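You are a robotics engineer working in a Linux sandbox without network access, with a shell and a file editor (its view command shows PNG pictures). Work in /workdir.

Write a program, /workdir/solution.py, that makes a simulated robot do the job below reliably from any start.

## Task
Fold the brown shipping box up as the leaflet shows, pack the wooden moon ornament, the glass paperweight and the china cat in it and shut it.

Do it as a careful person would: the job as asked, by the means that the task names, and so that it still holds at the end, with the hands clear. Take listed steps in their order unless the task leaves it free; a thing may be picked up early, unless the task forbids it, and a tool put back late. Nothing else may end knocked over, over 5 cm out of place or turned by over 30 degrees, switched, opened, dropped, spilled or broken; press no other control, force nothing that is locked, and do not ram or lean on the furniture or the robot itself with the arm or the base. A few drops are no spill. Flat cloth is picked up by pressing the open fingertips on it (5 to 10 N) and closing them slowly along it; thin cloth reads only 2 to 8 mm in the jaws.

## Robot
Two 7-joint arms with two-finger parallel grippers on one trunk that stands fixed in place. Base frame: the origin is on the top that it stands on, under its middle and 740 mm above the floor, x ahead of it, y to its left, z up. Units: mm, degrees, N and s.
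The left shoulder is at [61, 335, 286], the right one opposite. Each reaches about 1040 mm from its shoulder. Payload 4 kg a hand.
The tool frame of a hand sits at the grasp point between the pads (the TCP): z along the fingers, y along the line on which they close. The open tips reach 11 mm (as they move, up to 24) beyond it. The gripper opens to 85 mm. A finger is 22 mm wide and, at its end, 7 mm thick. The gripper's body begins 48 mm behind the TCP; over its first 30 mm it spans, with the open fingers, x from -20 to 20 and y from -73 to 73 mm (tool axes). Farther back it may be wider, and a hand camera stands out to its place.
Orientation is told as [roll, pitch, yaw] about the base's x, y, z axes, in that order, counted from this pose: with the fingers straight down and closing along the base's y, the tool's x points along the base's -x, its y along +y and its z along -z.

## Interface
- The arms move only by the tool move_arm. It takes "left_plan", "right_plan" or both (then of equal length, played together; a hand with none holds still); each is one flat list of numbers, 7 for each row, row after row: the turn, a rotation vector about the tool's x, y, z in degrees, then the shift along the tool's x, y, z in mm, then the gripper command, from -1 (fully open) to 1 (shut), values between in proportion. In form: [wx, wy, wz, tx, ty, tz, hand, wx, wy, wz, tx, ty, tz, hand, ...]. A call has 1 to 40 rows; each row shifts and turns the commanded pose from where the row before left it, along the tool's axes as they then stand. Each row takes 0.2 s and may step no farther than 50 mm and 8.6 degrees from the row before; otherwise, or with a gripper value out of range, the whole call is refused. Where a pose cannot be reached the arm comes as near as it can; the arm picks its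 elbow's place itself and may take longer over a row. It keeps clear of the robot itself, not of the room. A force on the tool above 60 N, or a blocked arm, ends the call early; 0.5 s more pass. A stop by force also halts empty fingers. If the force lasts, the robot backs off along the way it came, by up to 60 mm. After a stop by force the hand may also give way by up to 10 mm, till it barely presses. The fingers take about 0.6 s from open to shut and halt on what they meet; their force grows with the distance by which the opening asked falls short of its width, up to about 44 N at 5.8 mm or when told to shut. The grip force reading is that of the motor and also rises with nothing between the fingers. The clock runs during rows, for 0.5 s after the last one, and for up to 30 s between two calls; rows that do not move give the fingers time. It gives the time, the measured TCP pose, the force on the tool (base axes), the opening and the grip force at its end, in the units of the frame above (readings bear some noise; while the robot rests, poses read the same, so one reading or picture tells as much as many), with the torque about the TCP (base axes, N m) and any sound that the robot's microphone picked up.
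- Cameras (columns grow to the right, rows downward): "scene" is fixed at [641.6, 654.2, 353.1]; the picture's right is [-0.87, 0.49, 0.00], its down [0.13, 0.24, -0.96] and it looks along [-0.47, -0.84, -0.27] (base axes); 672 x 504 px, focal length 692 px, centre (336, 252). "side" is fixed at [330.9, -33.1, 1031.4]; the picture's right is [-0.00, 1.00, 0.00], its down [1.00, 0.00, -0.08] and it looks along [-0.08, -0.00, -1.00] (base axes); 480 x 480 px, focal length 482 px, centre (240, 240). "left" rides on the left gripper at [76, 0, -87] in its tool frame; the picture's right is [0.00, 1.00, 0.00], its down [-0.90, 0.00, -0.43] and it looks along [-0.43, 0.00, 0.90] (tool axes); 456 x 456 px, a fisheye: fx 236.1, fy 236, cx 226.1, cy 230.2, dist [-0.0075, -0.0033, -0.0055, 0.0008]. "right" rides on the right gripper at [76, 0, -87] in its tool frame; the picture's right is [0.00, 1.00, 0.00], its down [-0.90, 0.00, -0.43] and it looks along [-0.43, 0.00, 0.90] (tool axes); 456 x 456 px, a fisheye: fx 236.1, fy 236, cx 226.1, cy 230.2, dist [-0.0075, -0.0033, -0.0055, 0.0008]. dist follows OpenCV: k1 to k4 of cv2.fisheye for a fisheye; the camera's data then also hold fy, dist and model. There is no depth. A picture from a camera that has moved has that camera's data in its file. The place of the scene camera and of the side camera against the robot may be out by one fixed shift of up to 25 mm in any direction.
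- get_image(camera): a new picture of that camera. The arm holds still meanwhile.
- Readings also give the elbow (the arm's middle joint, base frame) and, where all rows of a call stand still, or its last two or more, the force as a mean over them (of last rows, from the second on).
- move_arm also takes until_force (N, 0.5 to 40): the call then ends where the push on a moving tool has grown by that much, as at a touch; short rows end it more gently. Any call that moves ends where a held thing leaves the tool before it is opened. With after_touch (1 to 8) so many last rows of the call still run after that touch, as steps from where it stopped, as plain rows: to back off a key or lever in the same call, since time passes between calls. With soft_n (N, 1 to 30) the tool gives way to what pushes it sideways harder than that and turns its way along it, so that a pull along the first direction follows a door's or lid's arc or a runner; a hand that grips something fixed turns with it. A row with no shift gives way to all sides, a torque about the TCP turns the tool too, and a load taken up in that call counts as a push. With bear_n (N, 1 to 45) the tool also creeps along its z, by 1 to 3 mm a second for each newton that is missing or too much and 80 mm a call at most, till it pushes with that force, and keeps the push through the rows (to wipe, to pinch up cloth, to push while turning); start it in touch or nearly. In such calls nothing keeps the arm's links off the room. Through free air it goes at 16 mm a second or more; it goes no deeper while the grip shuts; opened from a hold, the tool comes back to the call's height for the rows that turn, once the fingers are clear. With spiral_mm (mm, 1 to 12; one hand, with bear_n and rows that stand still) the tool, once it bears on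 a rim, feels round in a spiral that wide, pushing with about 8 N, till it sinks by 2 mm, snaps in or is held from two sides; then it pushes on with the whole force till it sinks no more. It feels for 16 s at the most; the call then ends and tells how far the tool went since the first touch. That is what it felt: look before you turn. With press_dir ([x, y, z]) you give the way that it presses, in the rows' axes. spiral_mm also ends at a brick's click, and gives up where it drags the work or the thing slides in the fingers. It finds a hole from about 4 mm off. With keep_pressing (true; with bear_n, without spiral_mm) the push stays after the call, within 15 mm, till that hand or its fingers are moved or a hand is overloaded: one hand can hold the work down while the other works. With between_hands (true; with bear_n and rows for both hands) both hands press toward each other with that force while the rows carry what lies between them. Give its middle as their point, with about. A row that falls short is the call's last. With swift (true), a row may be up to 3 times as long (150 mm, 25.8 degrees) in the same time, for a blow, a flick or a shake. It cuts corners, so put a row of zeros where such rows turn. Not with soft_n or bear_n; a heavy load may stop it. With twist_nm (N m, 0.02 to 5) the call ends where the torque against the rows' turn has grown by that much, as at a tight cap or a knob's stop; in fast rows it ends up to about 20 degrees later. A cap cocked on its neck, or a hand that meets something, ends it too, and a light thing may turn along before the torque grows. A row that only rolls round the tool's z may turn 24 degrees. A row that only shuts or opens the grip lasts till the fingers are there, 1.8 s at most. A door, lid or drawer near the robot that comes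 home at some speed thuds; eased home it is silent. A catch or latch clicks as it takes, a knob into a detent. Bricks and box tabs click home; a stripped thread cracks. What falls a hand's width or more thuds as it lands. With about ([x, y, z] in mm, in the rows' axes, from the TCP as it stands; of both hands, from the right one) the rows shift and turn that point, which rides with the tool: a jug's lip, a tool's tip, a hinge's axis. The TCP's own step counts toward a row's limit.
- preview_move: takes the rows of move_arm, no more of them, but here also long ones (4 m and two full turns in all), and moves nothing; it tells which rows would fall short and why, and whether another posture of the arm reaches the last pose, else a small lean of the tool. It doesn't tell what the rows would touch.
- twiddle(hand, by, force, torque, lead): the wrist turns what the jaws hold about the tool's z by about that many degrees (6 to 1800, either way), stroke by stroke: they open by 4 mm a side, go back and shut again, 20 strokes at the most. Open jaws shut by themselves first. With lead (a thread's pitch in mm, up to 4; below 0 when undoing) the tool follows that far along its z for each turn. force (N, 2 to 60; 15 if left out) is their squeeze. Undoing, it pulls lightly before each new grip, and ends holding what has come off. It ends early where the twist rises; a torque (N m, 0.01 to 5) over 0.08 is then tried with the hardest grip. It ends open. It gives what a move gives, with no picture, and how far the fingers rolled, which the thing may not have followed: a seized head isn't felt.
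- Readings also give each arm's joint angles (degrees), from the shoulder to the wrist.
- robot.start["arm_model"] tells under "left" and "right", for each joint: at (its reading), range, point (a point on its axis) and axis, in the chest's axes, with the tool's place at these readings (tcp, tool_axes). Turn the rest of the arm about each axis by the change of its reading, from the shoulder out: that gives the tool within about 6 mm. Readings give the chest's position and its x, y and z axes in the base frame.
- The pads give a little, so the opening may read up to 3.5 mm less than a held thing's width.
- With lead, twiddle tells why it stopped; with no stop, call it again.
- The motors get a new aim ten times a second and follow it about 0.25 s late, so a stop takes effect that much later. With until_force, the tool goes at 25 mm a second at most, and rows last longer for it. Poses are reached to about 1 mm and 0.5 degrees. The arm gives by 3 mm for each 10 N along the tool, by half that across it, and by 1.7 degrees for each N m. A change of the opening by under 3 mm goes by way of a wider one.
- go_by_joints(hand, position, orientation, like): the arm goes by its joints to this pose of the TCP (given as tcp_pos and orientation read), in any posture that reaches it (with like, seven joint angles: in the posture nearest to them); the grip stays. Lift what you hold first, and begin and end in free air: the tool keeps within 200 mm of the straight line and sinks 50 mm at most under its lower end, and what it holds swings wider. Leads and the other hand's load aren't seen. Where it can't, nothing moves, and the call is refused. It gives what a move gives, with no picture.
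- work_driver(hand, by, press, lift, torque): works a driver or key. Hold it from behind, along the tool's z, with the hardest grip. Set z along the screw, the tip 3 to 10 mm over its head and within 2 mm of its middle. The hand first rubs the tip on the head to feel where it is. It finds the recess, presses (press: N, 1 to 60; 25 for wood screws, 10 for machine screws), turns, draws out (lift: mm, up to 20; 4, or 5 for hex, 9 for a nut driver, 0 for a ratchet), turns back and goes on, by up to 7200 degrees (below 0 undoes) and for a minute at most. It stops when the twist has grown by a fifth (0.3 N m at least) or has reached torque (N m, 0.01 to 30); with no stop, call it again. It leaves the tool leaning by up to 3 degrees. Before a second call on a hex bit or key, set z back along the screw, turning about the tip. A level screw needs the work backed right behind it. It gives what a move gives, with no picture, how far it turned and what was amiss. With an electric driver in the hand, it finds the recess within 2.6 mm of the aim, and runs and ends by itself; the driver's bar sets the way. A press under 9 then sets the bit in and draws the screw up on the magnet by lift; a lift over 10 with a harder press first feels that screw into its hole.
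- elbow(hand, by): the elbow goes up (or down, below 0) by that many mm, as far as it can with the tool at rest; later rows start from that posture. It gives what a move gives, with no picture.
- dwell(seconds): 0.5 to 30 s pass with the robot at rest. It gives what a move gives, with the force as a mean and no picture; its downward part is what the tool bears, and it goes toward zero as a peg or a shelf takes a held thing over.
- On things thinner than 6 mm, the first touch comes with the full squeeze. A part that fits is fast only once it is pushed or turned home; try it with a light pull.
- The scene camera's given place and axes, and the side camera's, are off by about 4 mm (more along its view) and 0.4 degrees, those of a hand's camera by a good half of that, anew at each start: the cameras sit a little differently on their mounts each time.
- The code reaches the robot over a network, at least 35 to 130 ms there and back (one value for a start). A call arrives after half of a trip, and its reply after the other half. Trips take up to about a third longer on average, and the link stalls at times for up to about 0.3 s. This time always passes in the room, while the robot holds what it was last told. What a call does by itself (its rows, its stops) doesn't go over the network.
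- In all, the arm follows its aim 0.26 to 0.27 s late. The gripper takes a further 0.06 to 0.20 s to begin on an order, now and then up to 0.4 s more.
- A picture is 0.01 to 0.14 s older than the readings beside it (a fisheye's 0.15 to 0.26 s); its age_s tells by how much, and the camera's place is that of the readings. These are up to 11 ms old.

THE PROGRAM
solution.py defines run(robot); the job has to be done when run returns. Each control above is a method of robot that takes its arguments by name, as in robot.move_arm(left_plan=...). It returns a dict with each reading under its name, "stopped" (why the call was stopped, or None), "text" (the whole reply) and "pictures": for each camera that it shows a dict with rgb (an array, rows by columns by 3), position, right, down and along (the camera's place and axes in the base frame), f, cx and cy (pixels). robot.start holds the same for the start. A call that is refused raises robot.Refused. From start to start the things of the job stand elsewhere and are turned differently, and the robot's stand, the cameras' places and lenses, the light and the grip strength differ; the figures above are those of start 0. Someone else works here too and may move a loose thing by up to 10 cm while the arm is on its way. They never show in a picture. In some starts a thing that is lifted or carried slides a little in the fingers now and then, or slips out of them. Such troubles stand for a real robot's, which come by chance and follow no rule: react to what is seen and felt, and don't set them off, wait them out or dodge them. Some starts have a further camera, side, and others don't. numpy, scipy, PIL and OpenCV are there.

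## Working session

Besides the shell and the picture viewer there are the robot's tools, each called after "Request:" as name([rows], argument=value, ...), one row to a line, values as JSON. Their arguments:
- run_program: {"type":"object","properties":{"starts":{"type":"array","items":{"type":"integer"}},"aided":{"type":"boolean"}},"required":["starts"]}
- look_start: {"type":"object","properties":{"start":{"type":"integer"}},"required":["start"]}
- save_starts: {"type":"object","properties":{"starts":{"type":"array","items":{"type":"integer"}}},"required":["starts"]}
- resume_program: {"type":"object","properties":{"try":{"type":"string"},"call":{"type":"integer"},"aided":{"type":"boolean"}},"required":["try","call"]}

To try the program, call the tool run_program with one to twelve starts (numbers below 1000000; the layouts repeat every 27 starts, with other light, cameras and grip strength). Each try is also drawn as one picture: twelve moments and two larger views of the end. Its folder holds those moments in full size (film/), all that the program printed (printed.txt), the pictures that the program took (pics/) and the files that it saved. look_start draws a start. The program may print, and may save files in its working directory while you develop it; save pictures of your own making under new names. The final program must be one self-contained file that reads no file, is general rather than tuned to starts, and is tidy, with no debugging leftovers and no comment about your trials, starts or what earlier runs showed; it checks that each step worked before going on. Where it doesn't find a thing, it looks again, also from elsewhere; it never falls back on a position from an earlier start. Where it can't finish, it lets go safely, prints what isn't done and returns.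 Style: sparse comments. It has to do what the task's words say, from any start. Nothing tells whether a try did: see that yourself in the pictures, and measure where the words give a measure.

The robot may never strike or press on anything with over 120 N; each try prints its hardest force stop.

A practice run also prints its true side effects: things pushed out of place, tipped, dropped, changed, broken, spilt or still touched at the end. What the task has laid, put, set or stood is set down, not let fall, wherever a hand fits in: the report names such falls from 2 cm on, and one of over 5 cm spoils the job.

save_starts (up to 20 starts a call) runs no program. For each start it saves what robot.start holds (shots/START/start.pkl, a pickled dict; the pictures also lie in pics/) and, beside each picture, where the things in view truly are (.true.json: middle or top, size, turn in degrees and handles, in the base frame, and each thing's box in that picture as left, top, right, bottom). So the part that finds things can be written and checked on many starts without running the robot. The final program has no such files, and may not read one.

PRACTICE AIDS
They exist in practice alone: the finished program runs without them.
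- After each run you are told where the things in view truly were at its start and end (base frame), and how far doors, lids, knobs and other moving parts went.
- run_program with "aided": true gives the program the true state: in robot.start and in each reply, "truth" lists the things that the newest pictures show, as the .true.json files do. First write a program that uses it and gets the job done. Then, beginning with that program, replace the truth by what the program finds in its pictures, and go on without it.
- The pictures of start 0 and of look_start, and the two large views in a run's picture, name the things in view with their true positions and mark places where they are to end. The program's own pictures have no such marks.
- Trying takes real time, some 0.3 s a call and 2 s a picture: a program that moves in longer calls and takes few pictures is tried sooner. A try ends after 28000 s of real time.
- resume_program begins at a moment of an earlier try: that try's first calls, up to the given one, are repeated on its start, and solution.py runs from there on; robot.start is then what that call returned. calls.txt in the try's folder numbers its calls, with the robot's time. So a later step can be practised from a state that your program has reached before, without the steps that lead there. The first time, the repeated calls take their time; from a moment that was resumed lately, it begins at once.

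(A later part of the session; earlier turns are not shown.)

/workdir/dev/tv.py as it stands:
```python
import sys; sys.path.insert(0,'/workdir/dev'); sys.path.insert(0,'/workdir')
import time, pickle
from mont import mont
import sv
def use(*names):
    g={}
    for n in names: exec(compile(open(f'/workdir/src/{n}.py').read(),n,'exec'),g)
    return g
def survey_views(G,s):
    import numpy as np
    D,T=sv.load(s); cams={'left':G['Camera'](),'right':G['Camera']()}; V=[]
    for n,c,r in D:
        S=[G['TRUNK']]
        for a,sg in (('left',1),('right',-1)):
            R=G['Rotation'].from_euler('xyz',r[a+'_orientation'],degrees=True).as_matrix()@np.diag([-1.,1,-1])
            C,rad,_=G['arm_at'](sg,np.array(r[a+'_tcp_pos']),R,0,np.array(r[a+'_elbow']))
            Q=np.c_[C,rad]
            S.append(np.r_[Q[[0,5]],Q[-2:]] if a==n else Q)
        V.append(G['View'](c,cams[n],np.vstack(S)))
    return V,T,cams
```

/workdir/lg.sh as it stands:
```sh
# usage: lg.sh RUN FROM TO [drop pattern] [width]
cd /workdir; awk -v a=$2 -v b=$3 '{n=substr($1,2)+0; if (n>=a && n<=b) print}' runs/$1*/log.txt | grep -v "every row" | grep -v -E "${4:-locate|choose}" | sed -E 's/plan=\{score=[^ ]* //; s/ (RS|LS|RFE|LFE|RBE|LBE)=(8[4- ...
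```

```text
truly, at the start (base frame, mm): brown shipping box middle [106.0, -154.0, 2.0], turned 179.0 degrees; wooden moon ornament middle [295.0, -585.0, 14.0], turned 103.0 degrees; brown shipping box inside top [106.0, -156.0, 3.0], turned 179.0 degrees; glass paperweight middle [135.0, -581.0, 16.0], turned -175.0 degrees; china cat middle [49.0, -558.0, 14.0], turned -64.0 degrees; wide tower middle [145.0, -820.0, 47.0], turned -90.0 degrees; model tree middle [65.0, -820.0, 22.0], turned -90.0 degrees; large dome middle [65.0, -895.0, 30.0], turned -90.0 degrees; short tower middle [145.0, -895.0, 28.0], turned -90.0 degrees; small dome middle [-15.0, -895.0, 26.0], turned -90.0 degrees; large dome middle [65.0, -970.0, 30.0], turned -90.0 degrees; tall tower middle [225.0, -895.0, 39.0], turned -90.0 degrees; small dome middle [-15.0, -970.0, 26.0], turned -90.0 degrees; leaflet middle [391.0, -297.0, 133.0], turned -94.0 degrees; leaflet middle [424.0, -960.0, 133.0], turned -90.0 degrees; brown shipping box lid flap middle [103.0, -437.0, 2.0], turned to 0.0 degrees (shut 90.0, open 0.0)
truly, at the end (base frame, mm): brown shipping box middle [319.0, 141.0, 2.0], turned 165.0 degrees; wooden moon ornament middle [375.0, 135.0, 17.0], turned -104.0 degrees; brown shipping box inside top [318.0, 139.0, 3.0], turned 165.0 degrees; glass paperweight middle [263.0, 169.0, 19.0], turned -18.0 degrees; china cat middle [312.0, 106.0, 17.0], turned 159.0 degrees; brown shipping box lid flap middle [284.0, 13.0, 179.0], turned to 57.8 degrees (shut 90.0, open 0.0); brown shipping box left lid wing middle [389.0, -20.0, 98.0], turned to -23.5 degrees (shut 90.0, open 0.0); brown shipping box lid middle [285.0, 16.0, 97.0], turned to 42.7 degrees (shut 90.0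, open 0.0); leaflet middle [391.0, -297.0, 133.0], turned -94.0 degrees; brown shipping box wall top middle [338.0, 212.0, 47.0], turned to 85.0 degrees (shut 90.0, open 0.0); brown shipping box right lid wing middle [186.0, 55.0, 103.0], turned to 50.5 degrees (shut 90.0, open 0.0); brown shipping box inner wall middle [337.0, 208.0, 25.0], turned to 94.1 degrees (shut 90.0, open 0.0); brown shipping box front wall middle [339.0, 215.0, 24.0], turned to 89.4 degrees (shut 90.0, open 0.0); brown shipping box left front ear middle [406.0, 193.0, 24.0], turned to 89.6 degrees (shut 90.0, open 0.0); brown shipping box right front ear middle [270.0, 230.0, 24.0], turned to 89.6 degrees (shut 90.0, open 0.0); brown shipping box left side middle [414.0, 115.0, 24.0], turned to 89.6 degrees (shut 90.0, open 0.0)
truly, parts that move: brown shipping box lid flap turns from 90 (shut) to 0 (open) degrees: 0 at the start, 0 to 171.8 on the way, 57.8 at the end; brown shipping box left lid wing turns from 90 (shut) to 0 (open) degrees: 0 at the start, -96.7 to 105.5 on the way, -23.5 at the end; brown shipping box lid turns from 90 (shut) to 0 (open) degrees: 0 at the start, -0.7 to 77.5 on the way, 42.7 at the end; brown shipping box left back ear turns from 90 (shut) to 0 (open) degrees: 0 at the start, -48.7 to 153.5 on the way, 87.7 at the end; brown shipping box back wall turns from 90 (shut) to 0 (open) degrees: -0 at the start, -0.5 to 68.5 on the way, 34.4 at the end; brown shipping box left front ear turns from 90 (shut) to 0 (open) degrees: -0 at the start, -48.8 to 155 on the way, 89.6 at the end; brown shipping box right lid wing turns from 90 (shut) to 0 (open) degrees: 0 at the start, 0 to 95.2 on the way, 50.5 at the end; brown shipping box left side turns from 90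 (shut) to 0 (open) degrees: 0 at the start, 0 to 151.7 on the way, 89.6 at the end
While lifting the lid: stopped in row 11 (left hand): the arm was blocked (upper arm on something outside); the commanded pose is now the measured one.
Looking again, as stopped in row 4 (left hand): the arm was blocked; the commanded pose is now the measured one.
While packing the glass paperweight: the box is not where it was.
Looking again, as a finger came down on the wall.
Looking again, as a finger came down on the wall.
Looking again, as a finger came down on the wall.
While tucking the wings in: the fingers missed the wings.
Looking again, as the box was moved.
While tucking the wings in: the fingers missed the wings.
While tucking the wings in: the fingers missed the wings.
While tucking the wings in: the fingers missed the wings.
While creasing the lid: the box has shifted.
Looking again, as the box is not where it was.
While tucking the wings in: the fingers missed the wings.
Stopped, as repeated tries failed. Not done: tucking the wings in, shutting the lid.

start 94: the program ran to its end; ended at 1098 s after 669 calls; force stops 0; side effects: none; picture: runs/077_start94/film.png
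truly, at the start (base frame, mm): brown shipping box middle [225.0, -194.0, 2.0], turned -10.0 degrees; wooden moon ornament middle [220.0, 197.0, 14.0], turned -29.0 degrees; brown shipping box inside top [225.0, -193.0, 3.0], turned -10.0 degrees; glass paperweight middle [215.0, 316.0, 16.0], turned 15.0 degrees; china cat middle [309.0, 184.0, 14.0], turned 172.0 degrees; brown shipping box right lid wing middle [368.0, -20.0, 2.0], turned to 0.0 degrees (shut 90.0, open 0.0); brown shipping box right back ear middle [361.0, -117.0, 2.0], turned to 0.0 degrees (shut 90.0, open 0.0); brown shipping box lid middle [257.0, -4.0, 2.0], turned to -0.0 degrees (shut 90.0, open 0.0); brown shipping box back wall middle [241.0, -96.0, 2.0], turned to -0.0 degrees (shut 90.0, open 0.0); brown shipping box lid flap middle [272.0, 85.0, 2.0], turned to 0.0 degrees (shut 90.0, open 0.0); small dome middle [265.0, 495.0, 26.0], turned 90.0 degrees; brown shipping box right side middle [345.0, -215.0, 2.0], turned to 0.0 degrees (shut 90.0, open 0.0); small dome middle [265.0, 570.0, 26.0], turned 90.0 degrees; brown shipping box left lid wing middle [148.0, 18.0, 2.0], turned to 0.0 degrees (shut 90.0, open 0.0); brown shipping box left back ear middle [122.0, -77.0, 2.0], turned to 0.0 degrees (shut 90.0, open 0.0); model tree middle [185.0, 420.0, 22.0], turned 90.0 degrees
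truly, at the end (base frame, mm): brown shipping box middle [284.0, -42.0, 2.0], turned 177.0 degrees; wooden moon ornament middle [339.0, -27.0, 17.0], turned 177.0 degrees; brown shipping box inside top [284.0, -44.0, 3.0], turned 177.0 degrees; glass paperweight middle [226.0, -24.0, 19.0], turned 79.0 degrees; china cat middle [282.0, -76.0, 17.0], turned 169.0 degrees; brown shipping box left back ear middle [354.0, -119.0, 24.0], turned to 89.6 degrees (shut 90.0, open 0.0); brown shipping box lid middle [283.0, -47.0, 44.0], turned to 92.0 degrees (shut 90.0, open 0.0); brown shipping box back wall middle [280.0, -119.0, 24.0], turned to 90.0 degrees (shut 90.0, open 0.0); brown shipping box wall top middle [287.0, 31.0, 47.0], turned to 82.7 degrees (shut 90.0, open 0.0); brown shipping box left lid wing middle [379.0, -49.0, 27.0], turned to 87.6 degrees (shut 90.0, open 0.0); brown shipping box left side middle [383.0, -47.0, 24.0], turned to 89.5 degrees (shut 90.0, open 0.0); brown shipping box right back ear middle [207.0, -112.0, 24.0], turned to 89.6 degrees (shut 90.0, open 0.0); brown shipping box front wall middle [287.0, 35.0, 24.0], turned to 89.4 degrees (shut 90.0, open 0.0); brown shipping box left front ear middle [358.0, 28.0, 24.0], turned to 89.6 degrees (shut 90.0, open 0.0); brown shipping box inner wall middle [287.0, 28.0, 25.0], turned to 96.3 degrees (shut 90.0, open 0.0); brown shipping box lid flap middle [287.0, 21.0, 23.0], turned to 98.0 degrees (shut 90.0, open 0.0)
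truly, parts that move: brown shipping box right lid wing turns from 90 (shut) to 0 (open) degrees: 0 at the start, 0 to 93.8 on the way, 87.6 at the end; brown shipping box right back ear turns from 90 (shut) to 0 (open) degrees: 0 at the start, -57.1 to 146.2 on the way, 89.6 at the end; brown shipping box lid turns from 90 (shut) to 0 (open) degrees: -0 at the start, -0.9 to 92 on the way, 92 at the end; brown shipping box back wall turns from 90 (shut) to 0 (open) degrees: -0 at the start, -0.3 to 90.6 on the way, 90 at the end; brown shipping box lid flap turns from 90 (shut) to 0 (open) degrees: 0 at the start, -0.1 to 172 on the way, 98 at the end; brown shipping box right side turns from 90 (shut) to 0 (open) degrees: 0 at the start, 0 to 154.1 on the way, 89.5 at the end; brown shipping box left lid wing turns from 90 (shut) to 0 (open) degrees: 0 at the start, 0 to 107.9 on the way, 87.6 at the end; brown shipping box left back ear turns from 90 (shut) to 0 (open) degrees: 0 at the start, -52.1 to 158 on the way, 89.6 at the end
The box is folded, packed and shut.

start 95: the program ran to its end; ended at 1105 s after 644 calls; force stops 0; side effects: none; picture: runs/077_start95/film.png
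truly, at the start (base frame, mm): brown shipping box middle [300.0, -214.0, 2.0], turned -3.0 degrees; wooden moon ornament middle [219.0, 183.0, 14.0], turned 17.0 degrees; brown shipping box inside top [300.0, -212.0, 3.0], turned -3.0 degrees; glass paperweight middle [37.0, 155.0, 16.0], turned -104.0 degrees; china cat middle [266.0, 364.0, 14.0], turned 180.0 degrees; brown shipping box right back ear middle [427.0, -122.0, 2.0], turned to 0.0 degrees (shut 90.0, open 0.0); brown shipping box right side middle [422.0, -220.0, 2.0], turned to 0.0 degrees (shut 90.0, open 0.0); brown shipping box right lid wing middle [422.0, -24.0, 2.0], turned to 0.0 degrees (shut 90.0, open 0.0); brown shipping box lid flap middle [315.0, 68.0, 2.0], turned to 0.0 degrees (shut 90.0, open 0.0); brown shipping box back wall middle [305.0, -115.0, 2.0], turned to -0.0 degrees (shut 90.0, open 0.0); brown shipping box lid middle [310.0, -21.0, 2.0], turned to 0.0 degrees (shut 90.0, open 0.0); brown shipping box right front ear middle [416.0, -322.0, 2.0], turned to -0.0 degrees (shut 90.0, open 0.0); brown shipping box front wall middle [295.0, -313.0, 2.0], turned to -0.0 degrees (shut 90.0, open 0.0); brown shipping box wall top middle [294.0, -339.0, 2.0], turned to -0.0 degrees (shut 90.0, open 0.0); brown shipping box left back ear middle [184.0, -109.0, 2.0], turned to 0.0 degrees (shut 90.0, open 0.0); brown shipping box inner wall middle [293.0, -365.0, 2.0], turned to 0.0 degrees (shut 90.0, open 0.0)
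truly, at the end (base frame, mm): brown shipping box middle [257.0, -185.0, 2.0], turned 8.0 degrees; wooden moon ornament middle [203.0, -210.0, 17.0], turned 98.0 degrees; brown shipping box inside top [257.0, -184.0, 3.0], turned 8.0 degrees; glass paperweight middle [314.0, -193.0, 19.0], turned -49.0 degrees; china cat middle [252.0, -159.0, 17.0], turned -4.0 degrees; brown shipping box lid middle [256.0, -181.0, 43.0], turned to 92.0 degrees (shut 90.0, open 0.0); brown shipping box wall top middle [267.0, -258.0, 47.0], turned to 88.1 degrees (shut 90.0, open 0.0); brown shipping box right lid wing middle [351.0, -170.0, 26.0], turned to 87.6 degrees (shut 90.0, open 0.0); brown shipping box right side middle [355.0, -172.0, 24.0], turned to 89.4 degrees (shut 90.0, open 0.0); brown shipping box right back ear middle [320.0, -103.0, 24.0], turned to 90.0 degrees (shut 90.0, open 0.0); brown shipping box right front ear middle [337.0, -248.0, 24.0], turned to 89.6 degrees (shut 90.0, open 0.0); brown shipping box back wall middle [246.0, -110.0, 24.0], turned to 90.5 degrees (shut 90.0, open 0.0); brown shipping box inner wall middle [267.0, -254.0, 25.0], turned to 90.9 degrees (shut 90.0, open 0.0); brown shipping box lid flap middle [266.0, -248.0, 22.0], turned to 99.3 degrees (shut 90.0, open 0.0); brown shipping box front wall middle [267.0, -261.0, 24.0], turned to 89.3 degrees (shut 90.0, open 0.0); brown shipping box left back ear middle [174.0, -123.0, 24.0], turned to 90.0 degrees (shut 90.0, open 0.0)
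truly, parts that move: brown shipping box right back ear turns from 90 (shut) to 0 (open) degrees: 0 at the start, -56.4 to 159.1 on the way, 90 at the end; brown shipping box right side turns from 90 (shut) to 0 (open) degrees: 0 at the start, 0 to 153.8 on the way, 89.4 at the end; brown shipping box right lid wing turns from 90 (shut) to 0 (open) degrees: 0 at the start, 0 to 104.4 on the way, 87.6 at the end; brown shipping box lid flap turns from 90 (shut) to 0 (open) degrees: 0 at the start, 0 to 170.8 on the way, 99.3 at the end; brown shipping box back wall turns from 90 (shut) to 0 (open) degrees: -0 at the start, -0.2 to 90.6 on the way, 90.5 at the end; brown shipping box lid turns from 90 (shut) to 0 (open) degrees: 0 at the start, -0.7 to 92 on the way, 92 at the end; brown shipping box right front ear turns from 90 (shut) to 0 (open) degrees: -0 at the start, -56.4 to 151.2 on the way, 89.6 at the end; brown shipping box front wall turns from 90 (shut) to 0 (open) degrees: -0 at the start, -0 to 90.7 on the way, 89.3 at the end
While locking the front: the inner wall would not come to the front.
While packing the glass paperweight: it was moved.
The box is folded, packed and shut.

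start 96: the program crashed; ended at 110 s after 53 calls; force stops 0; side effects: none; picture: runs/077_start96/film.png
truly, at the start (base frame, mm): brown shipping box middle [164.0, 118.0, 2.0], turned 173.0 degrees; wooden moon ornament middle [-3.0, -199.0, 14.0], turned -25.0 degrees; brown shipping box inside top [164.0, 116.0, 3.0], turned 173.0 degrees; glass paperweight middle [205.0, -239.0, 16.0], turned 160.0 degrees; china cat middle [154.0, -369.0, 14.0], turned 79.0 degrees; leaflet middle [474.0, -660.0, 133.0], turned -90.0 degrees; leaflet middle [497.0, 61.0, 133.0], turned -98.0 degrees; tall tower middle [275.0, -595.0, 39.0], turned -90.0 degrees; wide tower middle [195.0, -520.0, 47.0], turned -90.0 degrees; short tower middle [195.0, -595.0, 28.0], turned -90.0 degrees; model tree middle [115.0, -520.0, 22.0], turned -90.0 degrees; large dome middle [115.0, -595.0, 30.0], turned -90.0 degrees; brown shipping box left back ear middle [273.0, 5.0, 2.0], turned to 0.0 degrees (shut 90.0, open 0.0); brown shipping box left lid wing middle [251.0, -90.0, 2.0], turned to 0.0 degrees (shut 90.0, open 0.0); brown shipping box left side middle [285.0, 103.0, 2.0], turned to 0.0 degrees (shut 90.0, open 0.0); large dome middle [115.0, -670.0, 30.0], turned -90.0 degrees
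truly, at the end (base frame, mm): brown shipping box middle [164.0, 118.0, 2.0], turned 173.0 degrees; wooden moon ornament middle [-3.0, -199.0, 14.0], turned -25.0 degrees; brown shipping box inside top [164.0, 116.0, 3.0], turned 173.0 degrees; glass paperweight middle [205.0, -239.0, 16.0], turned 160.0 degrees; china cat middle [414.0, -301.0, 14.0], turned 169.0 degrees; brown shipping box left lid wing middle [251.0, -90.0, 2.0], turned to 0.0 degrees (shut 90.0, open 0.0); wide tower middle [195.0, -520.0, 47.0], turned -90.0 degrees; large dome middle [115.0, -670.0, 30.0], turned -90.0 degrees; large dome middle [115.0, -595.0, 30.0], turned -90.0 degrees; short tower middle [195.0, -595.0, 28.0], turned -90.0 degrees; tall tower middle [275.0, -595.0, 39.0], turned -90.0 degrees; small dome middle [35.0, -670.0, 26.0], turned -90.0 degrees; brown shipping box lid flap middle [130.0, -163.0, 2.0], turned to 0.0 degrees (shut 90.0, open 0.0); small dome middle [35.0, -595.0, 26.0], turned -90.0 degrees; model tree middle [115.0, -520.0, 22.0], turned -90.0 degrees; brown shipping box left back ear middle [273.0, 5.0, 2.0], turned to 0.0 degrees (shut 90.0, open 0.0)
truly, parts that move: brown shipping box left back ear turns from 90 (shut) to 0 (open) degrees: 0 at the start, 0 to 0 on the way, 0 at the end; brown shipping box left lid wing turns from 90 (shut) to 0 (open) degrees: 0 at the start, 0 to 0 on the way, 0 at the end; brown shipping box left side turns from 90 (shut) to 0 (open) degrees: 0 at the start, 0 to 0 on the way, 0 at the end; brown shipping box left front ear turns from 90 (shut) to 0 (open) degrees: -0 at the start, -0 to -0 on the way, -0 at the end; brown shipping box front wall turns from 90 (shut) to 0 (open) degrees: -0 at the start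, -0 to -0 on the way, -0 at the end; brown shipping box wall top turns from 90 (shut) to 0 (open) degrees: -0 at the start, -0 to -0 on the way, -0 at the end; brown shipping box inner wall turns from 90 (shut) to 0 (open) degrees: 0 at the start, 0 to 0 on the way, 0 at the end; brown shipping box lid flap turns from 90 (shut) to 0 (open) degrees: 0 at the start, 0 to 0 on the way, 0 at the end
While setting the china cat aside: stopped in row 7 (left hand): the held thing left the tool; the commanded pose is now the measured one.
Traceback (most recent call last):
  File "solution.py", line 2406, in run
    try: _run(robot)
         ~~~~^^^^^^^
  File "solution.py", line 2327, in run
    job.work_through(groups)
    ~~~~~~~~~~~~~~~~^^^^^^^^
  File "solution.py", line 2302, in work_through
    self.clear_the_way(groups)
    ~~~~~~~~~~~~~~~~~~^^^^^^^^
  File "solution.py", line 2258, in clear_the_way
    if self.worked(lambda: SetAside(thing, self.spare_spot(thing)).attempt(self)):
       ~~~~~~~~~~~^^^^^^^^^^^^^^^^^^^^^^^^^^^^^^^^^^^^^^^^^^^^^^^^^^^^^^^^^^^^^^^
  File "solution.py", line 2284, in worked
    return action()
  File "solution.py", line 2258, in <lambda>
    if self.worked(lambda: SetAside(thing, self.spare_spot(thing)).attempt(self)):
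                                           ~~~~~~~~~~~~~~~^^^^^^^
  File "solution.py", line 2239, in spare_spot
    value = np.minimum(norm(spots - (200, 0, 0)), 520) - norm(spots - ornament.place.origin) / 5
                                                                      ^^^^^^^^^^^^^^^^^^^^^
AttributeError: 'NoneType' object has no attribute 'origin'
```

```bash
cd /workdir; grep -n -E "lifting the lid" runs/077_start93/log.txt | cut -c1-200; bash lg.sh 077_start93 560 1000 "choose|options|tuck at|sight" 200 | sed -E 's/ (FW|WT|IW)=[0-9]+//g; s/the commanded pose.*//' | head -90
```

```text
141:#516 794s options step=lifting the lid least=0 now=0 best=() 
142:#516 794s plan step=lifting the lid plan={score=12.2 margin=17.7 side=1 work={x=35 yaw=180 tilt=0} help={spot=(-35,-20) yaw=180 lean=(-20,0)}} 
146:#531 820s PRINT While lifting the lid: stopped in row 11 (left hand): the arm was blocked (upper arm on something outside); the commanded pose is now the measured one.
148:#535 823s FAILED lifting the lid [379 223 137.2 RS=95 LS=88 RFE=105 LFE=93 RBE=86 LBE=88 FW=85 WT=87 IW=90 FL=104 RW=49 LW=48] TRUE [380 216 139.0 tilt=10 RS=91 LS=90 RFE=90 LFE=90 RBE=86 LBE=88 F
149:#535 823s options step=lifting the lid least=0 now=0 best=() 
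150:#535 823s plan step=lifting the lid plan={score=12.9 margin=19.0 side=-1 work={x=-35 yaw=180 tilt=-14} help={spot=(35,-20) yaw=270 lean=(0,0)}} 
154:#573 859s options step=lifting the lid least=0 now=40 best=(((340,195,140),0)) 
158:#588 892s plan step=lifting the lid plan={score=12.7 margin=20.0 side=-1 work={x=0 yaw=0 tilt=-14} help={spot=(0,-20) yaw=270 lean=(-0,-20)}} 
162:#626 938s DONE lifting the lid [340 195 141.2 RS=94 LS=94 RFE=105 LFE=93 RBE=86 LBE=89 FW=93 WT=87 IW=90 BW=12 FL=104 RW=47 LW=50] TRUE [339 196 142.0 RS=91 LS=90 RFE=90 LFE=90 RBE=86 LBE=87 FW=89
#573 859s locate box=[228 325 193.0 RS=96 RFE=105 FL=104 RW=48 LW=48] share=0.62 TRUE [227 329 -166.0 BW=7 LID=16 FL=48 RW=46 LW=-47]
#579 877s locate box=[229 327 193.1 RS=95 RFE=105 FL=104 RW=48 LW=50] share=0.57 TRUE [227 329 -166.0 BW=7 LID=16 FL=48 RW=46 LW=-47]
#580 877s slide place=(340,195,140) stop=(340,195,140) margin=18.6 side=1 work={spot=(-100,35) turn=0 lean=0} help={spot=0}} 
#588 892s locate box=[340 195 141.3 RS=95 RFE=105 FL=104 RW=48 LW=50] share=0.61 TRUE [339 196 142.0 BW=7 LID=16 FL=48 RW=46 LW=-47]
#588 892s plan step=lifting the lid margin=20.0 side=-1 work={x=0 yaw=0 tilt=-14} help={spot=(0,-20) yaw=270 lean=(-0,-20)}} 
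#609 913s locate box=[339 195 141.5 RS=94 RFE=105 FL=104 RW=47 LW=50] share=0.70 TRUE [339 196 142.0 BW=7 LID=16 FL=48 RW=46 LW=-47]
#615 918s locate box=[340 195 141.6 LS=96 RFE=105 FL=104 RW=47 LW=50] share=0.54 TRUE [339 196 142.0 BW=7 LID=16 FL=48 RW=46 LW=-47]
#626 938s locate box=[340 195 141.2 RS=94 LS=94 RFE=105 BW=12 FL=104 RW=47 LW=50] share=0.64 TRUE [339 196 142.0 BW=7 LID=12 FL=59 RW=46 LW=-21]
#626 938s DONE lifting the lid [340 195 141.2 RS=94 LS=94 RFE=105 BW=12 FL=104 RW=47 LW=50] TRUE [339 196 142.0 BW=7 LID=12 FL=59 RW=46 LW=-21]
#626 938s plan step=raising the back margin=20.0 side=1 work={x=-35 yaw=90 tilt=14 lean=16} help={spot=(0,-20) yaw=270 lean=(-20,0)}} 
#659 973s locate box=[341 194 142.0 RFE=105 BW=16 FL=104 RW=46 LW=50] share=0.80 TRUE [339 196 142.0 BW=7 LID=12 FL=59 RW=46 LW=-21]
#665 980s locate box=[342 194 142.1 LS=95 RFE=105 BW=16 FL=103 RW=45 LW=50] share=0.77 TRUE [340 197 142.0 BW=7 LID=12 FL=59 RW=46 LW=-21]
#672 999s locate box=[342 195 141.8 LS=94 RFE=105 BW=36 FL=104 RW=45 LW=50] share=0.65 TRUE [340 197 142.0 BW=25 LID=26 FL=59 RW=46 LW=-21]
#672 999s locate box=[341 196 141.8 RFE=105 BW=36 FL=104 RW=45 LW=50] share=0.65 TRUE [340 197 142.0 BW=25 LID=26 FL=59 RW=46 LW=-21]
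#672 999s DONE raising the back [341 196 141.8 RFE=105 BW=36 FL=104 RW=45 LW=50] TRUE [340 197 142.0 BW=25 LID=26 FL=59 RW=46 LW=-21]
#672 999s carry margin=16.2 side=-1 work={yaw=180 lean=12} help={spot=1}} yaw=195 
#700 1039s grasp gap=48.4 force=(-0,0,2) 
#711 1054s locate box=[341 201 142.0 RS=95 RFE=105 BW=35 FL=104 RW=45 LW=48] share=0.79 TRUE [340 197 142.0 BW=25 LID=26 FL=59 RW=46 LW=-21]
#713 1059s set z=0.30 gap=48.4 
#717 1063s locate box=[342 201 142.1 RS=95 LS=94 RFE=105 BW=36 FL=104 RW=45 LW=47] share=0.79 TRUE [340 198 142.0 BW=25 LID=26 FL=59 RW=46 LW=-21]
#717 1063s DONE packing the wooden moon ornament [342 201 142.1 RS=95 LS=94 RFE=105 BW=36 FL=104 RW=45 LW=47] TRUE [340 198 142.0 BW=25 LID=26 FL=59 RW=46 LW=-21]
#717 1063s carry margin=20.0 side=-1 work={yaw=0 lean=12} help={spot=0}} yaw=315 
#731 1097s grasp gap=47.5 force=(-0,-0,0) 
#742 1112s locate box=[294 211 135.6 RS=95 RFE=105 BW=36 FL=104 RW=45 LW=46] share=0.17 TRUE [371 287 132.0 BW=23 LID=26 FL=59 RW=46 LW=-21]
#742 1112s PRINT While packing the glass paperweight: the box is not where it was.
#756 1137s locate box=[369 283 132.8 RS=94 LS=94 RFE=105 BW=43 FL=103 RW=46 LW=44] share=0.84 TRUE [371 287 132.0 BW=23 LID=26 FL=59 RW=46 LW=-21]
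#756 1137s FAILED packing the glass paperweight [369 283 132.8 RS=94 LS=94 RFE=105 BW=43 FL=103 RW=46 LW=44] TRUE [371 287 132.0 BW=23 LID=26 FL=59 RW=46 LW=-21]
#765 1162s locate box=[371 287 131.9 RS=96 LS=94 RFE=105 BW=43 FL=103 RW=46 LW=44] share=0.65 TRUE [371 287 132.0 BW=23 LID=26 FL=59 RW=46 LW=-21]
#766 1162s slide place=(300,180,170) stop=(300,180,170) margin=20.0 side=1 work={spot=(-97,0) turn=0 lean=0} help={spot=1}} 
#768 1166s PRINT Looking again, as a finger came down on the wall.
#779 1176s locate box=[373 288 132.6 RS=96 RFE=105 BW=43 FL=104 RW=45 LW=42] share=0.77 TRUE [371 287 132.0 BW=23 LID=26 FL=59 RW=46 LW=-21]
#787 1194s locate box=[372 289 132.3 RS=97 RFE=105 BW=43 FL=104 RW=45 LW=43] share=0.62 TRUE [371 287 132.0 BW=23 LID=26 FL=59 RW=46 LW=-21]
#788 1194s slide place=(300,200,175) stop=(300,200,175) margin=20.0 side=1 work={spot=(-99,0) turn=0 lean=0} help={spot=0}} 
#790 1198s PRINT Looking again, as a finger came down on the wall.
#797 1203s locate box=[373 288 132.6 RS=96 RFE=105 BW=43 FL=104 RW=45 LW=41] share=0.77 TRUE [371 287 132.0 BW=23 LID=26 FL=59 RW=46 LW=-21]
#803 1217s locate box=[372 288 132.1 RS=96 RFE=105 BW=43 FL=104 RW=45 LW=43] share=0.61 TRUE [371 287 132.0 BW=23 LID=26 FL=59 RW=46 LW=-21]
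#804 1217s slide place=(300,200,175) stop=(300,200,175) margin=20.0 side=1 work={spot=(-99,0) turn=0 lean=0} help={spot=0}} 
#806 1222s PRINT Looking again, as a finger came down on the wall.
#813 1226s locate box=[373 288 132.6 RS=96 RFE=105 BW=43 FL=104 RW=44 LW=41] share=0.77 TRUE [371 287 132.0 BW=23 LID=26 FL=59 RW=46 LW=-21]
#819 1242s locate box=[373 289 132.3 RS=96 RFE=105 BW=43 FL=104 RW=44 LW=42] share=0.62 TRUE [371 287 132.0 BW=23 LID=26 FL=59 RW=46 LW=-21]
#820 1242s slide place=(305,180,175) stop=(305,180,175) margin=20.0 side=1 work={spot=(-99,0) turn=0 lean=0} help={spot=0}} 
#828 1255s locate box=[306 178 175.2 RS=95 RFE=105 BW=42 FL=103 RW=44 LW=45] share=0.76 TRUE [305 177 175.0 BW=23 LID=26 FL=59 RW=46 LW=-21]
#828 1255s carry margin=20.0 side=-1 work={yaw=0 lean=12} help={spot=0}} yaw=0 
#843 1277s grasp gap=47.8 force=(0,-0,2) 
#855 1296s locate box=[307 175 175.1 RS=95 RFE=105 BW=39 FL=103 RW=43 LW=43] share=0.91 TRUE [305 177 175.0 BW=23 LID=26 FL=59 RW=46 LW=-21]
#857 1301s set z=0.20 gap=47.8 
#861 1305s locate box=[307 174 175.2 RS=95 RFE=105 BW=39 FL=103 RW=42 LW=41] share=0.90 TRUE [305 177 175.0 BW=23 LID=26 FL=59 RW=46 LW=-21]
#861 1305s DONE packing the glass paperweight [307 174 175.2 RS=95 RFE=105 BW=39 FL=103 RW=42 LW=41] TRUE [305 177 175.0 BW=23 LID=26 FL=59 RW=46 LW=-21]
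#861 1305s carry margin=20.0 side=-1 work={yaw=0 lean=12} help={spot=0}} yaw=180 
#876 1338s grasp gap=38.7 force=(0,-1,2) 
#890 1360s locate box=[306 174 174.9 RS=94 RFE=105 BW=40 FL=103 RW=42 LW=40] share=0.80 TRUE [305 177 175.0 BW=23 LID=26 FL=59 RW=46 LW=-21]
#892 1365s set z=0.20 gap=38.7 
#896 1369s locate box=[306 169 175.0 RS=95 RFE=105 BW=40 FL=95 RW=41 LW=38] share=0.72 TRUE [305 177 175.0 BW=23 LID=26 FL=59 RW=46 LW=-21]
#896 1369s DONE packing the china cat [306 169 175.0 RS=95 RFE=105 BW=40 FL=95 RW=41 LW=38] TRUE [305 177 175.0 BW=23 LID=26 FL=59 RW=46 LW=-21]
#896 1369s plan step=lid margin=19.7 side=-1 work={x=30 yaw=90 tilt=-14} help={x=0 yaw=-90 tilt=0 lean=-4}} 
#915 1392s locate box=[308 177 175.2 LS=94 RFE=105 BW=42 FL=94 RW=42 LW=38] share=0.70 TRUE [305 177 175.0 BW=23 LID=26 FL=59 RW=46 LW=-21]
#921 1398s locate box=[307 171 174.6 LS=95 RFE=105 BW=44 FL=94 RW=43 LW=38] share=0.58 TRUE [305 177 175.0 BW=23 LID=26 FL=59 RW=46 LW=-21]
#928 1416s locate box=[307 176 175.1 LS=94 RFE=105 BW=38 LID=35 FL=93 RW=46 LW=38] share=0.77 TRUE [306 177 175.0 BW=68 LID=40 FL=59 RW=46 LW=-21]
#928 1416s locate box=[306 177 175.1 RFE=105 BW=37 LID=36 FL=92 RW=47 LW=38] share=0.81 TRUE [306 177 175.0 BW=68 LID=40 FL=59 RW=46 LW=-21]
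#928 1416s DONE lid [306 177 175.1 RFE=105 BW=37 LID=36 FL=92 RW=47 LW=38] TRUE [306 177 175.0 BW=68 LID=40 FL=59 RW=46 LW=-21]
#928 1416s plan step=tucking the wings in margin=20.0 side=-1 work={across=1 yaw=0 tilt=16} help={across=-1 yaw=180 tilt=0}} 
#942 1439s locate box=[308 178 175.0 RFE=105 BW=36 LID=37 FL=92 RW=47 LW=38] share=0.91 TRUE [306 177 175.0 BW=34 LID=40 FL=59 RW=46 LW=-21]
#949 1450s PRINT While tucking the wings in: the fingers missed the wings.
#951 1450s locate box=[323 180 173.3 RFE=105 BW=35 LID=37 FL=92 RW=47 LW=38] share=0.86 TRUE [323 179 175.0 BW=35 LID=40 FL=58 RW=51 LW=-22]
#951 1450s locate box=[325 178 173.3 RFE=105 LFE=83 BW=42 LID=26 FL=92 RW=52 LW=52] share=0.78 TRUE [323 179 175.0 BW=35 LID=40 FL=58 RW=51 LW=-22]
#951 1450s FAILED tucking the wings in [325 178 173.3 RFE=105 LFE=83 BW=42 LID=26 FL=92 RW=52 LW=52] TRUE [323 179 175.0 BW=35 LID=40 FL=58 RW=51 LW=-22]
#951 1450s locate box=[343 176 172.8 RFE=105 LFE=82 BW=32 LID=19 FL=92 RW=52 LW=51] share=0.39 TRUE [323 179 175.0 BW=35 LID=40 FL=58 RW=51 LW=-22]
#951 1450s plan step=lid margin=20.0 side=-1 work={x=30 yaw=-90 tilt=14} help={x=-45 yaw=-90 tilt=0 lean=-4}} 
#962 1467s locate box=[323 179 174.6 RS=95 RFE=105 BW=36 LID=22 FL=92 RW=52 LW=51] share=0.38 TRUE [323 179 175.0 BW=35 LID=40 FL=58 RW=51 LW=-22]
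#962 1467s PRINT Looking again, as the box was moved.
#980 1481s locate box=[325 178 174.7 LS=94 RFE=105 LFE=83 BW=38 LID=37 FL=92 RW=50 LW=51] share=0.81 TRUE [323 179 175.0 BW=35 LID=40 FL=58 RW=51 LW=-22]
#980 1481s plan step=lid margin=20.0 side=-1 work={x=30 yaw=-90 tilt=0} help={x=-45 yaw=-90 tilt=-15 lean=-4}} 
#997 1498s locate box=[325 179 174.1 LS=94 RFE=105 BW=35 LID=38 FL=93 RW=52 LW=52] share=0.69 TRUE [323 179 175.0 BW=35 LID=40 FL=58 RW=51 LW=-22]
```

```bash
cd /workdir; bash lg.sh 077_start93 500 575 "choose|options" 250 | sed -E 's/the commanded pose.*//' ; cd dev; python3 tr.py 077_start93 528 529 530 531 532 533 $(seq 536 566) | grep -v real | cut -c1-150 | awk 'NR%2==1{a=$0;next}{print a; print $0}' | head -60
```

```text
#501 764s locate box=[361 200 140.1 RFE=105 FW=90 WT=88 IW=90 RW=48 LW=48] share=0.94 TRUE [360 200 140.0 FW=89 WT=85 IW=94 RW=46 LW=47]
#506 773s edge beyond=-13.0 give=11.1 ground=-0.02 force=19.7 
#516 794s locate box=[368 203 138.5 RFE=105 FW=90 WT=88 IW=90 FL=101 RW=49 LW=48] share=0.99 TRUE [368 204 139.0 FW=89 WT=85 IW=94 FL=102 RW=46 LW=47]
#516 794s locate box=[368 203 138.5 RFE=105 FW=90 WT=87 IW=90 FL=102 RW=49 LW=48] share=0.99 TRUE [368 204 139.0 FW=89 WT=85 IW=94 FL=102 RW=46 LW=47]
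#516 794s DONE flap [368 203 138.5 RFE=105 FW=90 WT=87 IW=90 FL=102 RW=49 LW=48] TRUE [368 204 139.0 FW=89 WT=85 IW=94 FL=102 RW=46 LW=47]
#516 794s plan step=lifting the lid margin=17.7 side=1 work={x=35 yaw=180 tilt=0} help={spot=(-35,-20) yaw=180 lean=(-20,0)}} 
#522 807s locate box=[367 204 138.7 RS=96 RFE=105 FW=87 WT=87 IW=90 FL=103 RW=49 LW=47] share=0.96 TRUE [368 204 139.0 FW=89 WT=85 IW=94 FL=102 RW=46 LW=47]
#528 813s locate box=[368 205 138.5 RS=96 RFE=105 FW=87 WT=87 IW=90 FL=104 RW=49 LW=48] share=0.93 TRUE [369 205 139.0 FW=89 WT=85 IW=94 FL=102 RW=46 LW=47]
#531 820s STOP stopped in row 11 (left hand): the arm was blocked (upper arm on something outside); 
#531 820s PRINT While lifting the lid: stopped in row 11 (left hand): the arm was blocked (upper arm on something outside); 
#535 823s locate box=[379 223 137.2 RS=95 RFE=105 FW=85 WT=87 IW=90 FL=104 RW=49 LW=48] share=0.40 TRUE [380 216 139.0 tilt=10 FW=89 WT=85 IW=94 BW=12 LID=4 FL=103 RW=46 LW=47]
#535 823s FAILED lifting the lid [379 223 137.2 RS=95 RFE=105 FW=85 WT=87 IW=90 FL=104 RW=49 LW=48] TRUE [380 216 139.0 tilt=10 FW=89 WT=85 IW=94 BW=12 LID=4 FL=103 RW=46 LW=47]
#535 823s plan step=lifting the lid margin=19.0 side=-1 work={x=-35 yaw=180 tilt=-14} help={spot=(35,-20) yaw=270 lean=(0,0)}} 
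#554 845s STOP stopped in row 4 (left hand): the arm was blocked; 
#554 845s PRINT Looking again, as stopped in row 4 (left hand): the arm was blocked; 
#573 859s locate box=[228 325 193.0 RS=96 RFE=105 FW=87 WT=87 IW=90 FL=104 RW=48 LW=48] share=0.62 TRUE [227 329 -166.0 FW=89 WT=85 IW=94 BW=7 LID=16 FL=48 RW=46 LW=-47]
    [170.  35.  34.] yaw -42 [5. 6.] F [0. 0. 0.] q [ 56.  32.  -7. 134. -18.  12.  -3.] elbow [187. 149. 645.] off [24. 13. -0.]
    [414. 193.  28.] yaw -41 [ 15. -13.] F [-5. -7. 24.] q [ 46.  60.  -1.  64. -23.  59. -75.] elbow [320. -70. 496.] off [ 8. -4.  1.]
    [170.  35.  34.] yaw -41 [5. 6.] F [ 0. -1. -0.] q [ 57.  32.  -7. 134. -18.  12.  -3.] elbow [186. 152. 645.] off [24. 16.  0.]
    [414. 193.  28.] yaw -41 [ 15. -13.] F [-4. -8. 25.] q [ 46.  60.  -1.  64. -23.  59. -75.] elbow [320. -70. 496.] off [ 8. -4.  1.]
    [204.  71. 136.] yaw -41 [26. 30.] F [-0. -2. -1.] q [-12.  34. -46. 132. -27.  34.  35.] elbow [280. 386. 636.] off [ 55. 123. -31.]
    [415. 193.  30.] yaw -41 [ 15. -14.] F [1. 0. 3.] q [ 46.  60.  -1.  64. -23.  59. -75.] elbow [319. -70. 497.] off [ 7. -4.  0.]
    [205.  72. 136.] yaw -41 [26. 30.] F [-0. -0. -1.] q [-12.  34. -46. 132. -27.  34.  35.] elbow [280. 386. 636.] off [ 55. 123. -31.]
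    [414. 193.  69.] yaw -41 [ 15. -13.] F [ 0.  0. -0.] q [ 46.  57.  -0.  63. -22.  63. -76.] elbow [310. -80. 517.] off [ 6. -5.  1.]
    [205.  72. 136.] yaw -41 [26. 30.] F [-1.  1.  0.] q [-12.  34. -46. 132. -27.  34.  35.] elbow [280. 386. 636.] off [ 55. 123. -31.]
    [413. 195. 132.] yaw -41 [ 15. -14.] F [-0. -1. -0.] q [ 46.  53.   0.  59. -22.  70. -79.] elbow [296. -90. 541.] off [ 6. -2. -1.]
    [204.  71. 136.] yaw -41 [26. 30.] F [1. 1. 0.] q [ 21.  25.  -2. 133. -51.  50.  62.] elbow [231. 271. 667.] off [ 6.  8. -0.]
    [413. 195. 132.] yaw -41 [ 15. -13.] F [0. 1. 0.] q [ 46.  53.   0.  59. -22.  70. -79.] elbow [294. -90. 538.] off [ 4. -3. -3.]
    [205.  72. 250.] yaw -41 [26. 30.] F [-1.  1. -0.] q [ 21.   9.  -0. 124. -40.  68.  42.] elbow [120. 314. 702.] off [0. 8. 0.]
    [413. 195. 132.] yaw -41 [ 15. -13.] F [-0. -1.  0.] q [ 46.  53.   0.  59. -22.  70. -79.] elbow [294. -90. 538.] off [ 4. -3. -3.]
    [216.  88. 288.] yaw -34 [24. 27.] F [-0. -0. -1.] q [ 21.   4.   1. 118. -35.  75.  28.] elbow [ 87. 325. 706.] off [1. 5. 1.]
    [413. 195. 132.] yaw -41 [ 15. -13.] F [-1. -0.  0.] q [ 46.  53.   0.  59. -22.  70. -79.] elbow [294. -90. 538.] off [ 4. -3. -3.]
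    [235. 112. 290.] yaw -23 [20. 23.] F [ 0. -0.  0.] q [ 21.   3.   2. 116. -30.  76.  15.] elbow [ 80. 329. 706.] off [ 1.  6. -0.]
    [413. 195. 132.] yaw -41 [ 15. -14.] F [-0. -0. -0.] q [ 46.  53.   0.  59. -22.  70. -79.] elbow [294. -90. 538.] off [ 4. -2. -3.]
    [251. 135. 292.] yaw -13 [18. 20.] F [-4. -3.  1.] q [ 20.   2.   3. 114. -25.  77.   4.] elbow [ 79. 327. 703.] off [ 3.  2. -4.]
    [415. 194. 132.] yaw -41 [ 15. -13.] F [ 3.  5. -1.] q [ 46.  53.   0.  58. -22.  71. -79.] elbow [294. -92. 539.] off [ 1. -5.  1.]
    [268. 159. 294.] yaw -2 [15. 16.] F [-6. -7.  2.] q [ 20.   2.   4. 112. -20.  78.  -7.] elbow [ 75. 332. 706.] off [ 2.  5. -1.]
    [415. 196. 132.] yaw -41 [ 15. -13.] F [ 5.  8. -1.] q [ 46.  53.   0.  58. -22.  71. -80.] elbow [297. -91. 536.] off [ 5. -5. -1.]
    [285. 182. 294.] yaw 8 [13. 13.] F [-14.  -7.   7.] q [ 19.   2.   4. 110. -16.  78. -17.] elbow [ 75. 332. 706.] off [ 3.  5. -1.]
    [420. 193. 129.] yaw -41 [ 16. -13.] F [14.  8. -6.] q [ 46.  54.   0.  57. -22.  72. -79.] elbow [305. -90. 534.] off [ 7. -5.  2.]
    [305. 202. 294.] yaw 19 [10.  9.] F [-19. -12.   4.] q [ 19.   2.   4. 109. -12.  77. -30.] elbow [ 75. 332. 706.] off [ 2.  5. -1.]
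    [421. 192. 130.] yaw -42 [ 18. -11.] F [19. 11. -4.] q [ 46.  56.   1.  53. -22.  77. -81.] elbow [313. -84. 521.] off [ 8. -3.  0.]
    [321. 220. 290.] yaw 27 [8. 6.] F [-27. -19.  -0.] q [ 19.   3.   5. 108.  -8.  76. -38.] elbow [ 81. 329. 706.] off [-0.  4.  0.]
    [427. 191. 123.] yaw -44 [ 18. -11.] F [28. 18.  1.] q [ 45.  58.   1.  50. -22.  78. -83.] elbow [317. -83. 512.] off [ 5. -4.  2.]
    [328. 223. 291.] yaw 36 [10.  8.] F [ 3.  0. -1.] q [ 17.   4.   6. 106. -10.  78. -44.] elbow [ 95. 324. 705.] off [ 2.  1. -0.]
    [424. 189. 113.] yaw -46 [20. -8.] F [-1.  0.  1.] q [ 46.  61.   2.  46. -22.  82. -86.] elbow [321. -72. 490.] off [ 3. -3. -1.]
    [327. 223. 291.] yaw 37 [9. 7.] F [-1. -0.  0.] q [ 18.   4.   6. 107. -10.  77. -46.] elbow [ 91. 327. 708.] off [2. 4. 2.]
    [427. 190. 113.] yaw -45 [ 18. -10.] F [-0. -1. -0.] q [ 46.  59.   2.  50. -22.  78. -84.] elbow [315. -74. 504.] off [ 2. -0. -1.]
    [327. 223. 291.] yaw 37 [9. 7.] F [-0.  0. -1.] q [ 18.   4.   6. 107. -10.  77. -46.] elbow [ 91. 327. 708.] off [2. 4. 2.]
    [414. 194. 132.] yaw -41 [ 15. -14.] F [ 1. -1. -0.] q [ 46.  53.   0.  60. -22.  70. -79.] elbow [296. -93. 543.] off [ 4. -5.  2.]
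    [319. 219. 301.] yaw 14 [8. 6.] F [-0.  0. -1.] q [ 18.   2.   4. 107.  -8.  78. -27.] elbow [ 77. 329. 705.] off [ 4.  3. -1.]
    [380. 120. 177.] yaw -26 [ 13. -12.] F [ 0. -1.  0.] q [ 43.  40.  -3.  77. -18.  66. -63.] elbow [ 261. -150.  611.] off [11. -8.  0.]
    [310. 214. 312.] yaw -8 [6. 4.] F [-0. -0.  0.] q [ 20.  -0.   2. 107.  -6.  79.  -8.] elbow [ 57. 336. 705.] off [-0.  5. -1.]
    [330.   6. 210.] yaw -2 [ 11. -10.] F [ 0. -1.  0.] q [ 35.  24.  -8.  98. -13.  60. -38.] elbow [ 199. -239.  672.] off [ 14. -17.  -1.]
    [310. 215. 312.] yaw -8 [6. 4.] F [ 0. -0.  1.] q [ 20.  -0.   2. 107.  -6.  79.  -8.] elbow [ 57. 336. 705.] off [-1.  5. -1.]
    [328.   5. 209.] yaw -2 [ 11. -10.] F [-1. -0.  0.] q [ 39.  23.  -2.  99. -16.  61. -35.] elbow [ 188. -230.  674.] off [ 4. -7.  1.]
    [302. 210. 323.] yaw -31 [5. 3.] F [ 1. -0.  0.] q [ 21.  -2.  -0. 106.  -4.  80.  10.] elbow [ 45. 342. 705.] off [ 2.  5. -1.]
    [ 276. -107.  244.] yaw 22 [ 8. -8.] F [ 1.  0. -0.] q [ 30.   6.  -5. 114. -12.  63.  -8.] elbow [ 103. -314.  703.] off [  7. -10.  -1.]
    [312. 196. 332.] yaw -53 [3. 1.] F [0. 0. 0.] q [ 23.  -1.  -2. 103.  -3.  80.  29.] elbow [ 53. 341. 708.] off [2. 7. 1.]
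    [ 276. -152.  276.] yaw 45 [ 6. -5.] F [ 0. -0.  1.] q [ 27.   0.  -4. 113.  -8.  70.  17.] elbow [  66. -335.  709.] off [ 5. -6.  2.]
```

```bash
cd /workdir; for r in 076_start76 077_start88 077_start91; do grep -B4 "finger came down" runs/$r/log.txt | grep -v choose | sed -E 's/ (RS|LS|RFE|LFE|RBE|LBE|FW|WT|IW|FL|RW|LW)=[0-9]+//g; s/plan=\{score=[^ ]* //' | cut -c1-170; grep -E "DONE" runs/$r/log.txt | awk -v c=$(grep "finger came down" runs/$r/log.txt | head -1 | sed -E 's/^#([0-9]+).*/\1/') '{n=substr($1,2)+0; if(n<c) l=$0} END{print "   last:", substr(l,1,60)}'; done; echo; cat runs/077_start96/log.txt | cut -c1-220 | head -14; grep -n "slot" src/d_room.py; sed -n 1,68p src/d_room.py
```

```text
#578 1010s DONE creasing the lid [240 267 168.1 BW=45 LID=29] TRUE [241 266 168.0 BW=91 LID=26]
#578 1010s options step=tucking the wings in least=0 now=40 best=(((280,340,220),0)) 
#583 1026s locate box=[241 268 167.8 BW=44 LID=29] share=0.99 TRUE [241 266 168.0 BW=48 LID=26]
#584 1026s slide place=(280,340,220) stop=(280,340,220) margin=19.8 side=1 work={spot=(-98,0) turn=180 lean=0} help={spot=0}} 
#586 1031s PRINT Looking again, as a finger came down on the wall.
   last: #578 1010s DONE creasing the lid [240 267 168.1 RS=93 LS=91 
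#936 1431s DONE creasing the lid [435 251 110.1 BW=47 LID=25] TRUE [435 250 110.0 BW=91 LID=26]
#936 1431s options step=tucking the wings in least=0 now=40 best=(((300,220,190),0)) 
#943 1448s locate box=[437 253 109.9 BW=45 LID=27] share=0.89 TRUE [435 250 110.0 BW=47 LID=26]
#944 1448s slide place=(300,220,190) stop=(300,220,190) margin=20.0 side=1 work={spot=(-96,0) turn=180 lean=0} help={spot=0}} 
#946 1453s PRINT Looking again, as a finger came down on the wall.
   last: #936 1431s DONE creasing the lid [435 251 110.1 RS=89 LS=94 
#845 1363s DONE creasing the lid [386 303 120.5 BW=45 LID=28] TRUE [385 302 121.0 BW=91 LID=25]
#845 1363s options step=tucking the wings in least=0 now=40 best=(((280,260,195),0)) 
#852 1381s locate box=[388 303 120.7 BW=44 LID=28] share=0.86 TRUE [385 302 121.0 BW=47 LID=25]
#853 1381s slide place=(280,260,195) stop=(280,260,195) margin=20.0 side=1 work={spot=(-98,0) turn=180 lean=0} help={spot=0}} 
#855 1386s PRINT Looking again, as a finger came down on the wall.
   last: #845 1363s DONE creasing the lid [386 303 120.5 RS=92 LS=92 

#29 51s survey box=[164 120 172.9] front=577 things=([-6 -196 50],[202 -240 2],[154 -368 90]) true=((-3,-199,14),(205,-239,16),(154,-369,14)) TRUE [164 118 173.0]
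#29 51s carry plan={score=-7.3 margin=9.8 side=1 work={yaw=135 lean=34} help={spot=3}} yaw=300 
#34 81s sight name=china cat share=0.88 place=[158 -366 88] TRUE [154.0, -369.0, 14.0] 79.0 0
#36 82s sight name=china cat share=0.82 place=[156 -366 102] TRUE [154.0, -369.0, 14.0] 79.0 0
#38 87s grasp gap=53.8 force=(0,0,0) 
#49 106s STOP stopped in row 7 (left hand): the held thing left the tool; the commanded pose is now the measured one
#49 106s PRINT While setting the china cat aside: stopped in row 7 (left hand): the held thing left the tool; the commanded pose is now the measured one.
#53 109s locate box=[166 120 172.6] share=0.72 TRUE [164 118 173.0]
#53 109s sight name=china cat share=0.37 place=[190 -522 162] TRUE [414.0, -301.0, 14.0] 169.0 0
#53 109s FAILED setting the china cat aside [166 120 172.6] TRUE [164 118 173.0]
#53 109s CRASH Traceback (most recent call last):
  File "solution.py", line 2406, in run
    try: _run(robot)
         ~~~~^^^^^^^
9:    keys = 'name', 'width', 'hull', 'turns', 'slot', 'tinted'
# The ornaments

def rounded(length, width, rings):
    return np.array([(*toward(angle, size) * (length / 2, width / 2), z) for z, size in rings for angle in range(0, 360, 20)])


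def ornaments():
    """Their hulls, the turns after which they look alike, their spots in the box and their tints against the table's."""
    keys = 'name', 'width', 'hull', 'turns', 'slot', 'tinted'
    return [SimpleNamespace(**dict(zip(keys, values)), place=None, packed=False) for values in (
        ('wooden moon ornament', 48, vec(*product((-24, 24), (-24, 24), (0, 28))), 90, (-56, -14),
         lambda red, yellow: (red > .26) & (red < 1.2) & (yellow > .1) & (yellow < .9)),
        ('glass paperweight', 48, rounded(48, 48, ((0, 1), (10, 1), (22, .8), (30, .35))), 10, (56, -14),
         lambda red, yellow: (red > -.7) & (red < -.02) & (yellow < -.2)),
        ('china cat', 40, rounded(55, 40, ((0, .75), (12, 1), (22, .7), (27, .3))), 180, (0, 32),
         lambda red, yellow: (red > .06) & (red < .24) & (red - yellow > .055) & (yellow > -.08)))]


def disc(radius):
    reach = np.arange(-int(radius), int(radius) + 1)
    return (np.hypot(*np.meshgrid(reach, reach)) <= radius).astype(np.uint8)


def coloured_like(view, ornament):
    return cv2.morphologyEx(ornament.tinted(*view.tints(1)).astype(np.uint8), cv2.MORPH_OPEN, disc(1.5))


def find_ornament(views, ornament, box, allowed=None):
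    """The lone patch that is most like the ornament in colour and size: how like, and where it is."""
    cell = 4
    grid = table_grid(cell, 16)
    hits, seen = plan_view(views, [coloured_like(view, ornament) for view in views], grid)
    plain, _ = plan_view(views, [view.bare_table() | (view.silhouette(box) > 0) for view in views], grid)

    def share(count, inner, outer):
        window = disc(outer / cell).astype(np.float32)
        if inner:
            window -= np.pad(disc(inner / cell), int(outer / cell) - int(inner / cell))
        total, whole = (cv2.filter2D(a.astype(np.float32), -1, window) for a in (count, seen))
        return total / np.maximum(whole, .8 * window.sum())

    score = share(hits, 0, ornament.width / 2) * (.5 + .5 * share(plain, 44, 60)) - share(hits, 36, 48)
    if allowed:
        score[~allowed(grid)] = 0
    i, j = np.unravel_index(score.argmax(), score.shape)
    return score[i, j], Frame(*grid[i, j, :2], 0)


def fit_ornament(views, ornament, place):
    """Refines an ornament's place and turn by its outline. Also returns the share of it that shows its colour."""
    masks = [coloured_like(view, ornament) * view.clear for view in views]

    def overlap(state):
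        hull = Frame(*state).point(ornament.hull)
        shapes = [view.fill([cv2.convexHull(view.project(hull).astype(np.float32))[:, 0]]) * view.clear for view in views]
        inside, area = sum(np.count_nonzero(a & b) for a, b in zip(shapes, masks)), sum(map(np.count_nonzero, shapes))
        return inside - .4 * area, inside / max(area, 100)

    state = vec(*place.origin[:2], place.yaw)
    for size in (8, 4, 2, 2, 1, 1):
        state = max((state + vec(x, y, 0) * size for x, y in product((0, -1, 1), repeat=2)), key=overlap)
        turns = range(0, ornament.turns, 10) if size > 2 else (0, -2 * size, 2 * size)
        state = max((state + vec(0, 0, angle) for angle in turns), key=overlap)
    return overlap(state)[1], Frame(*state[:2], state[2] % ornament.turns)


# The room
```

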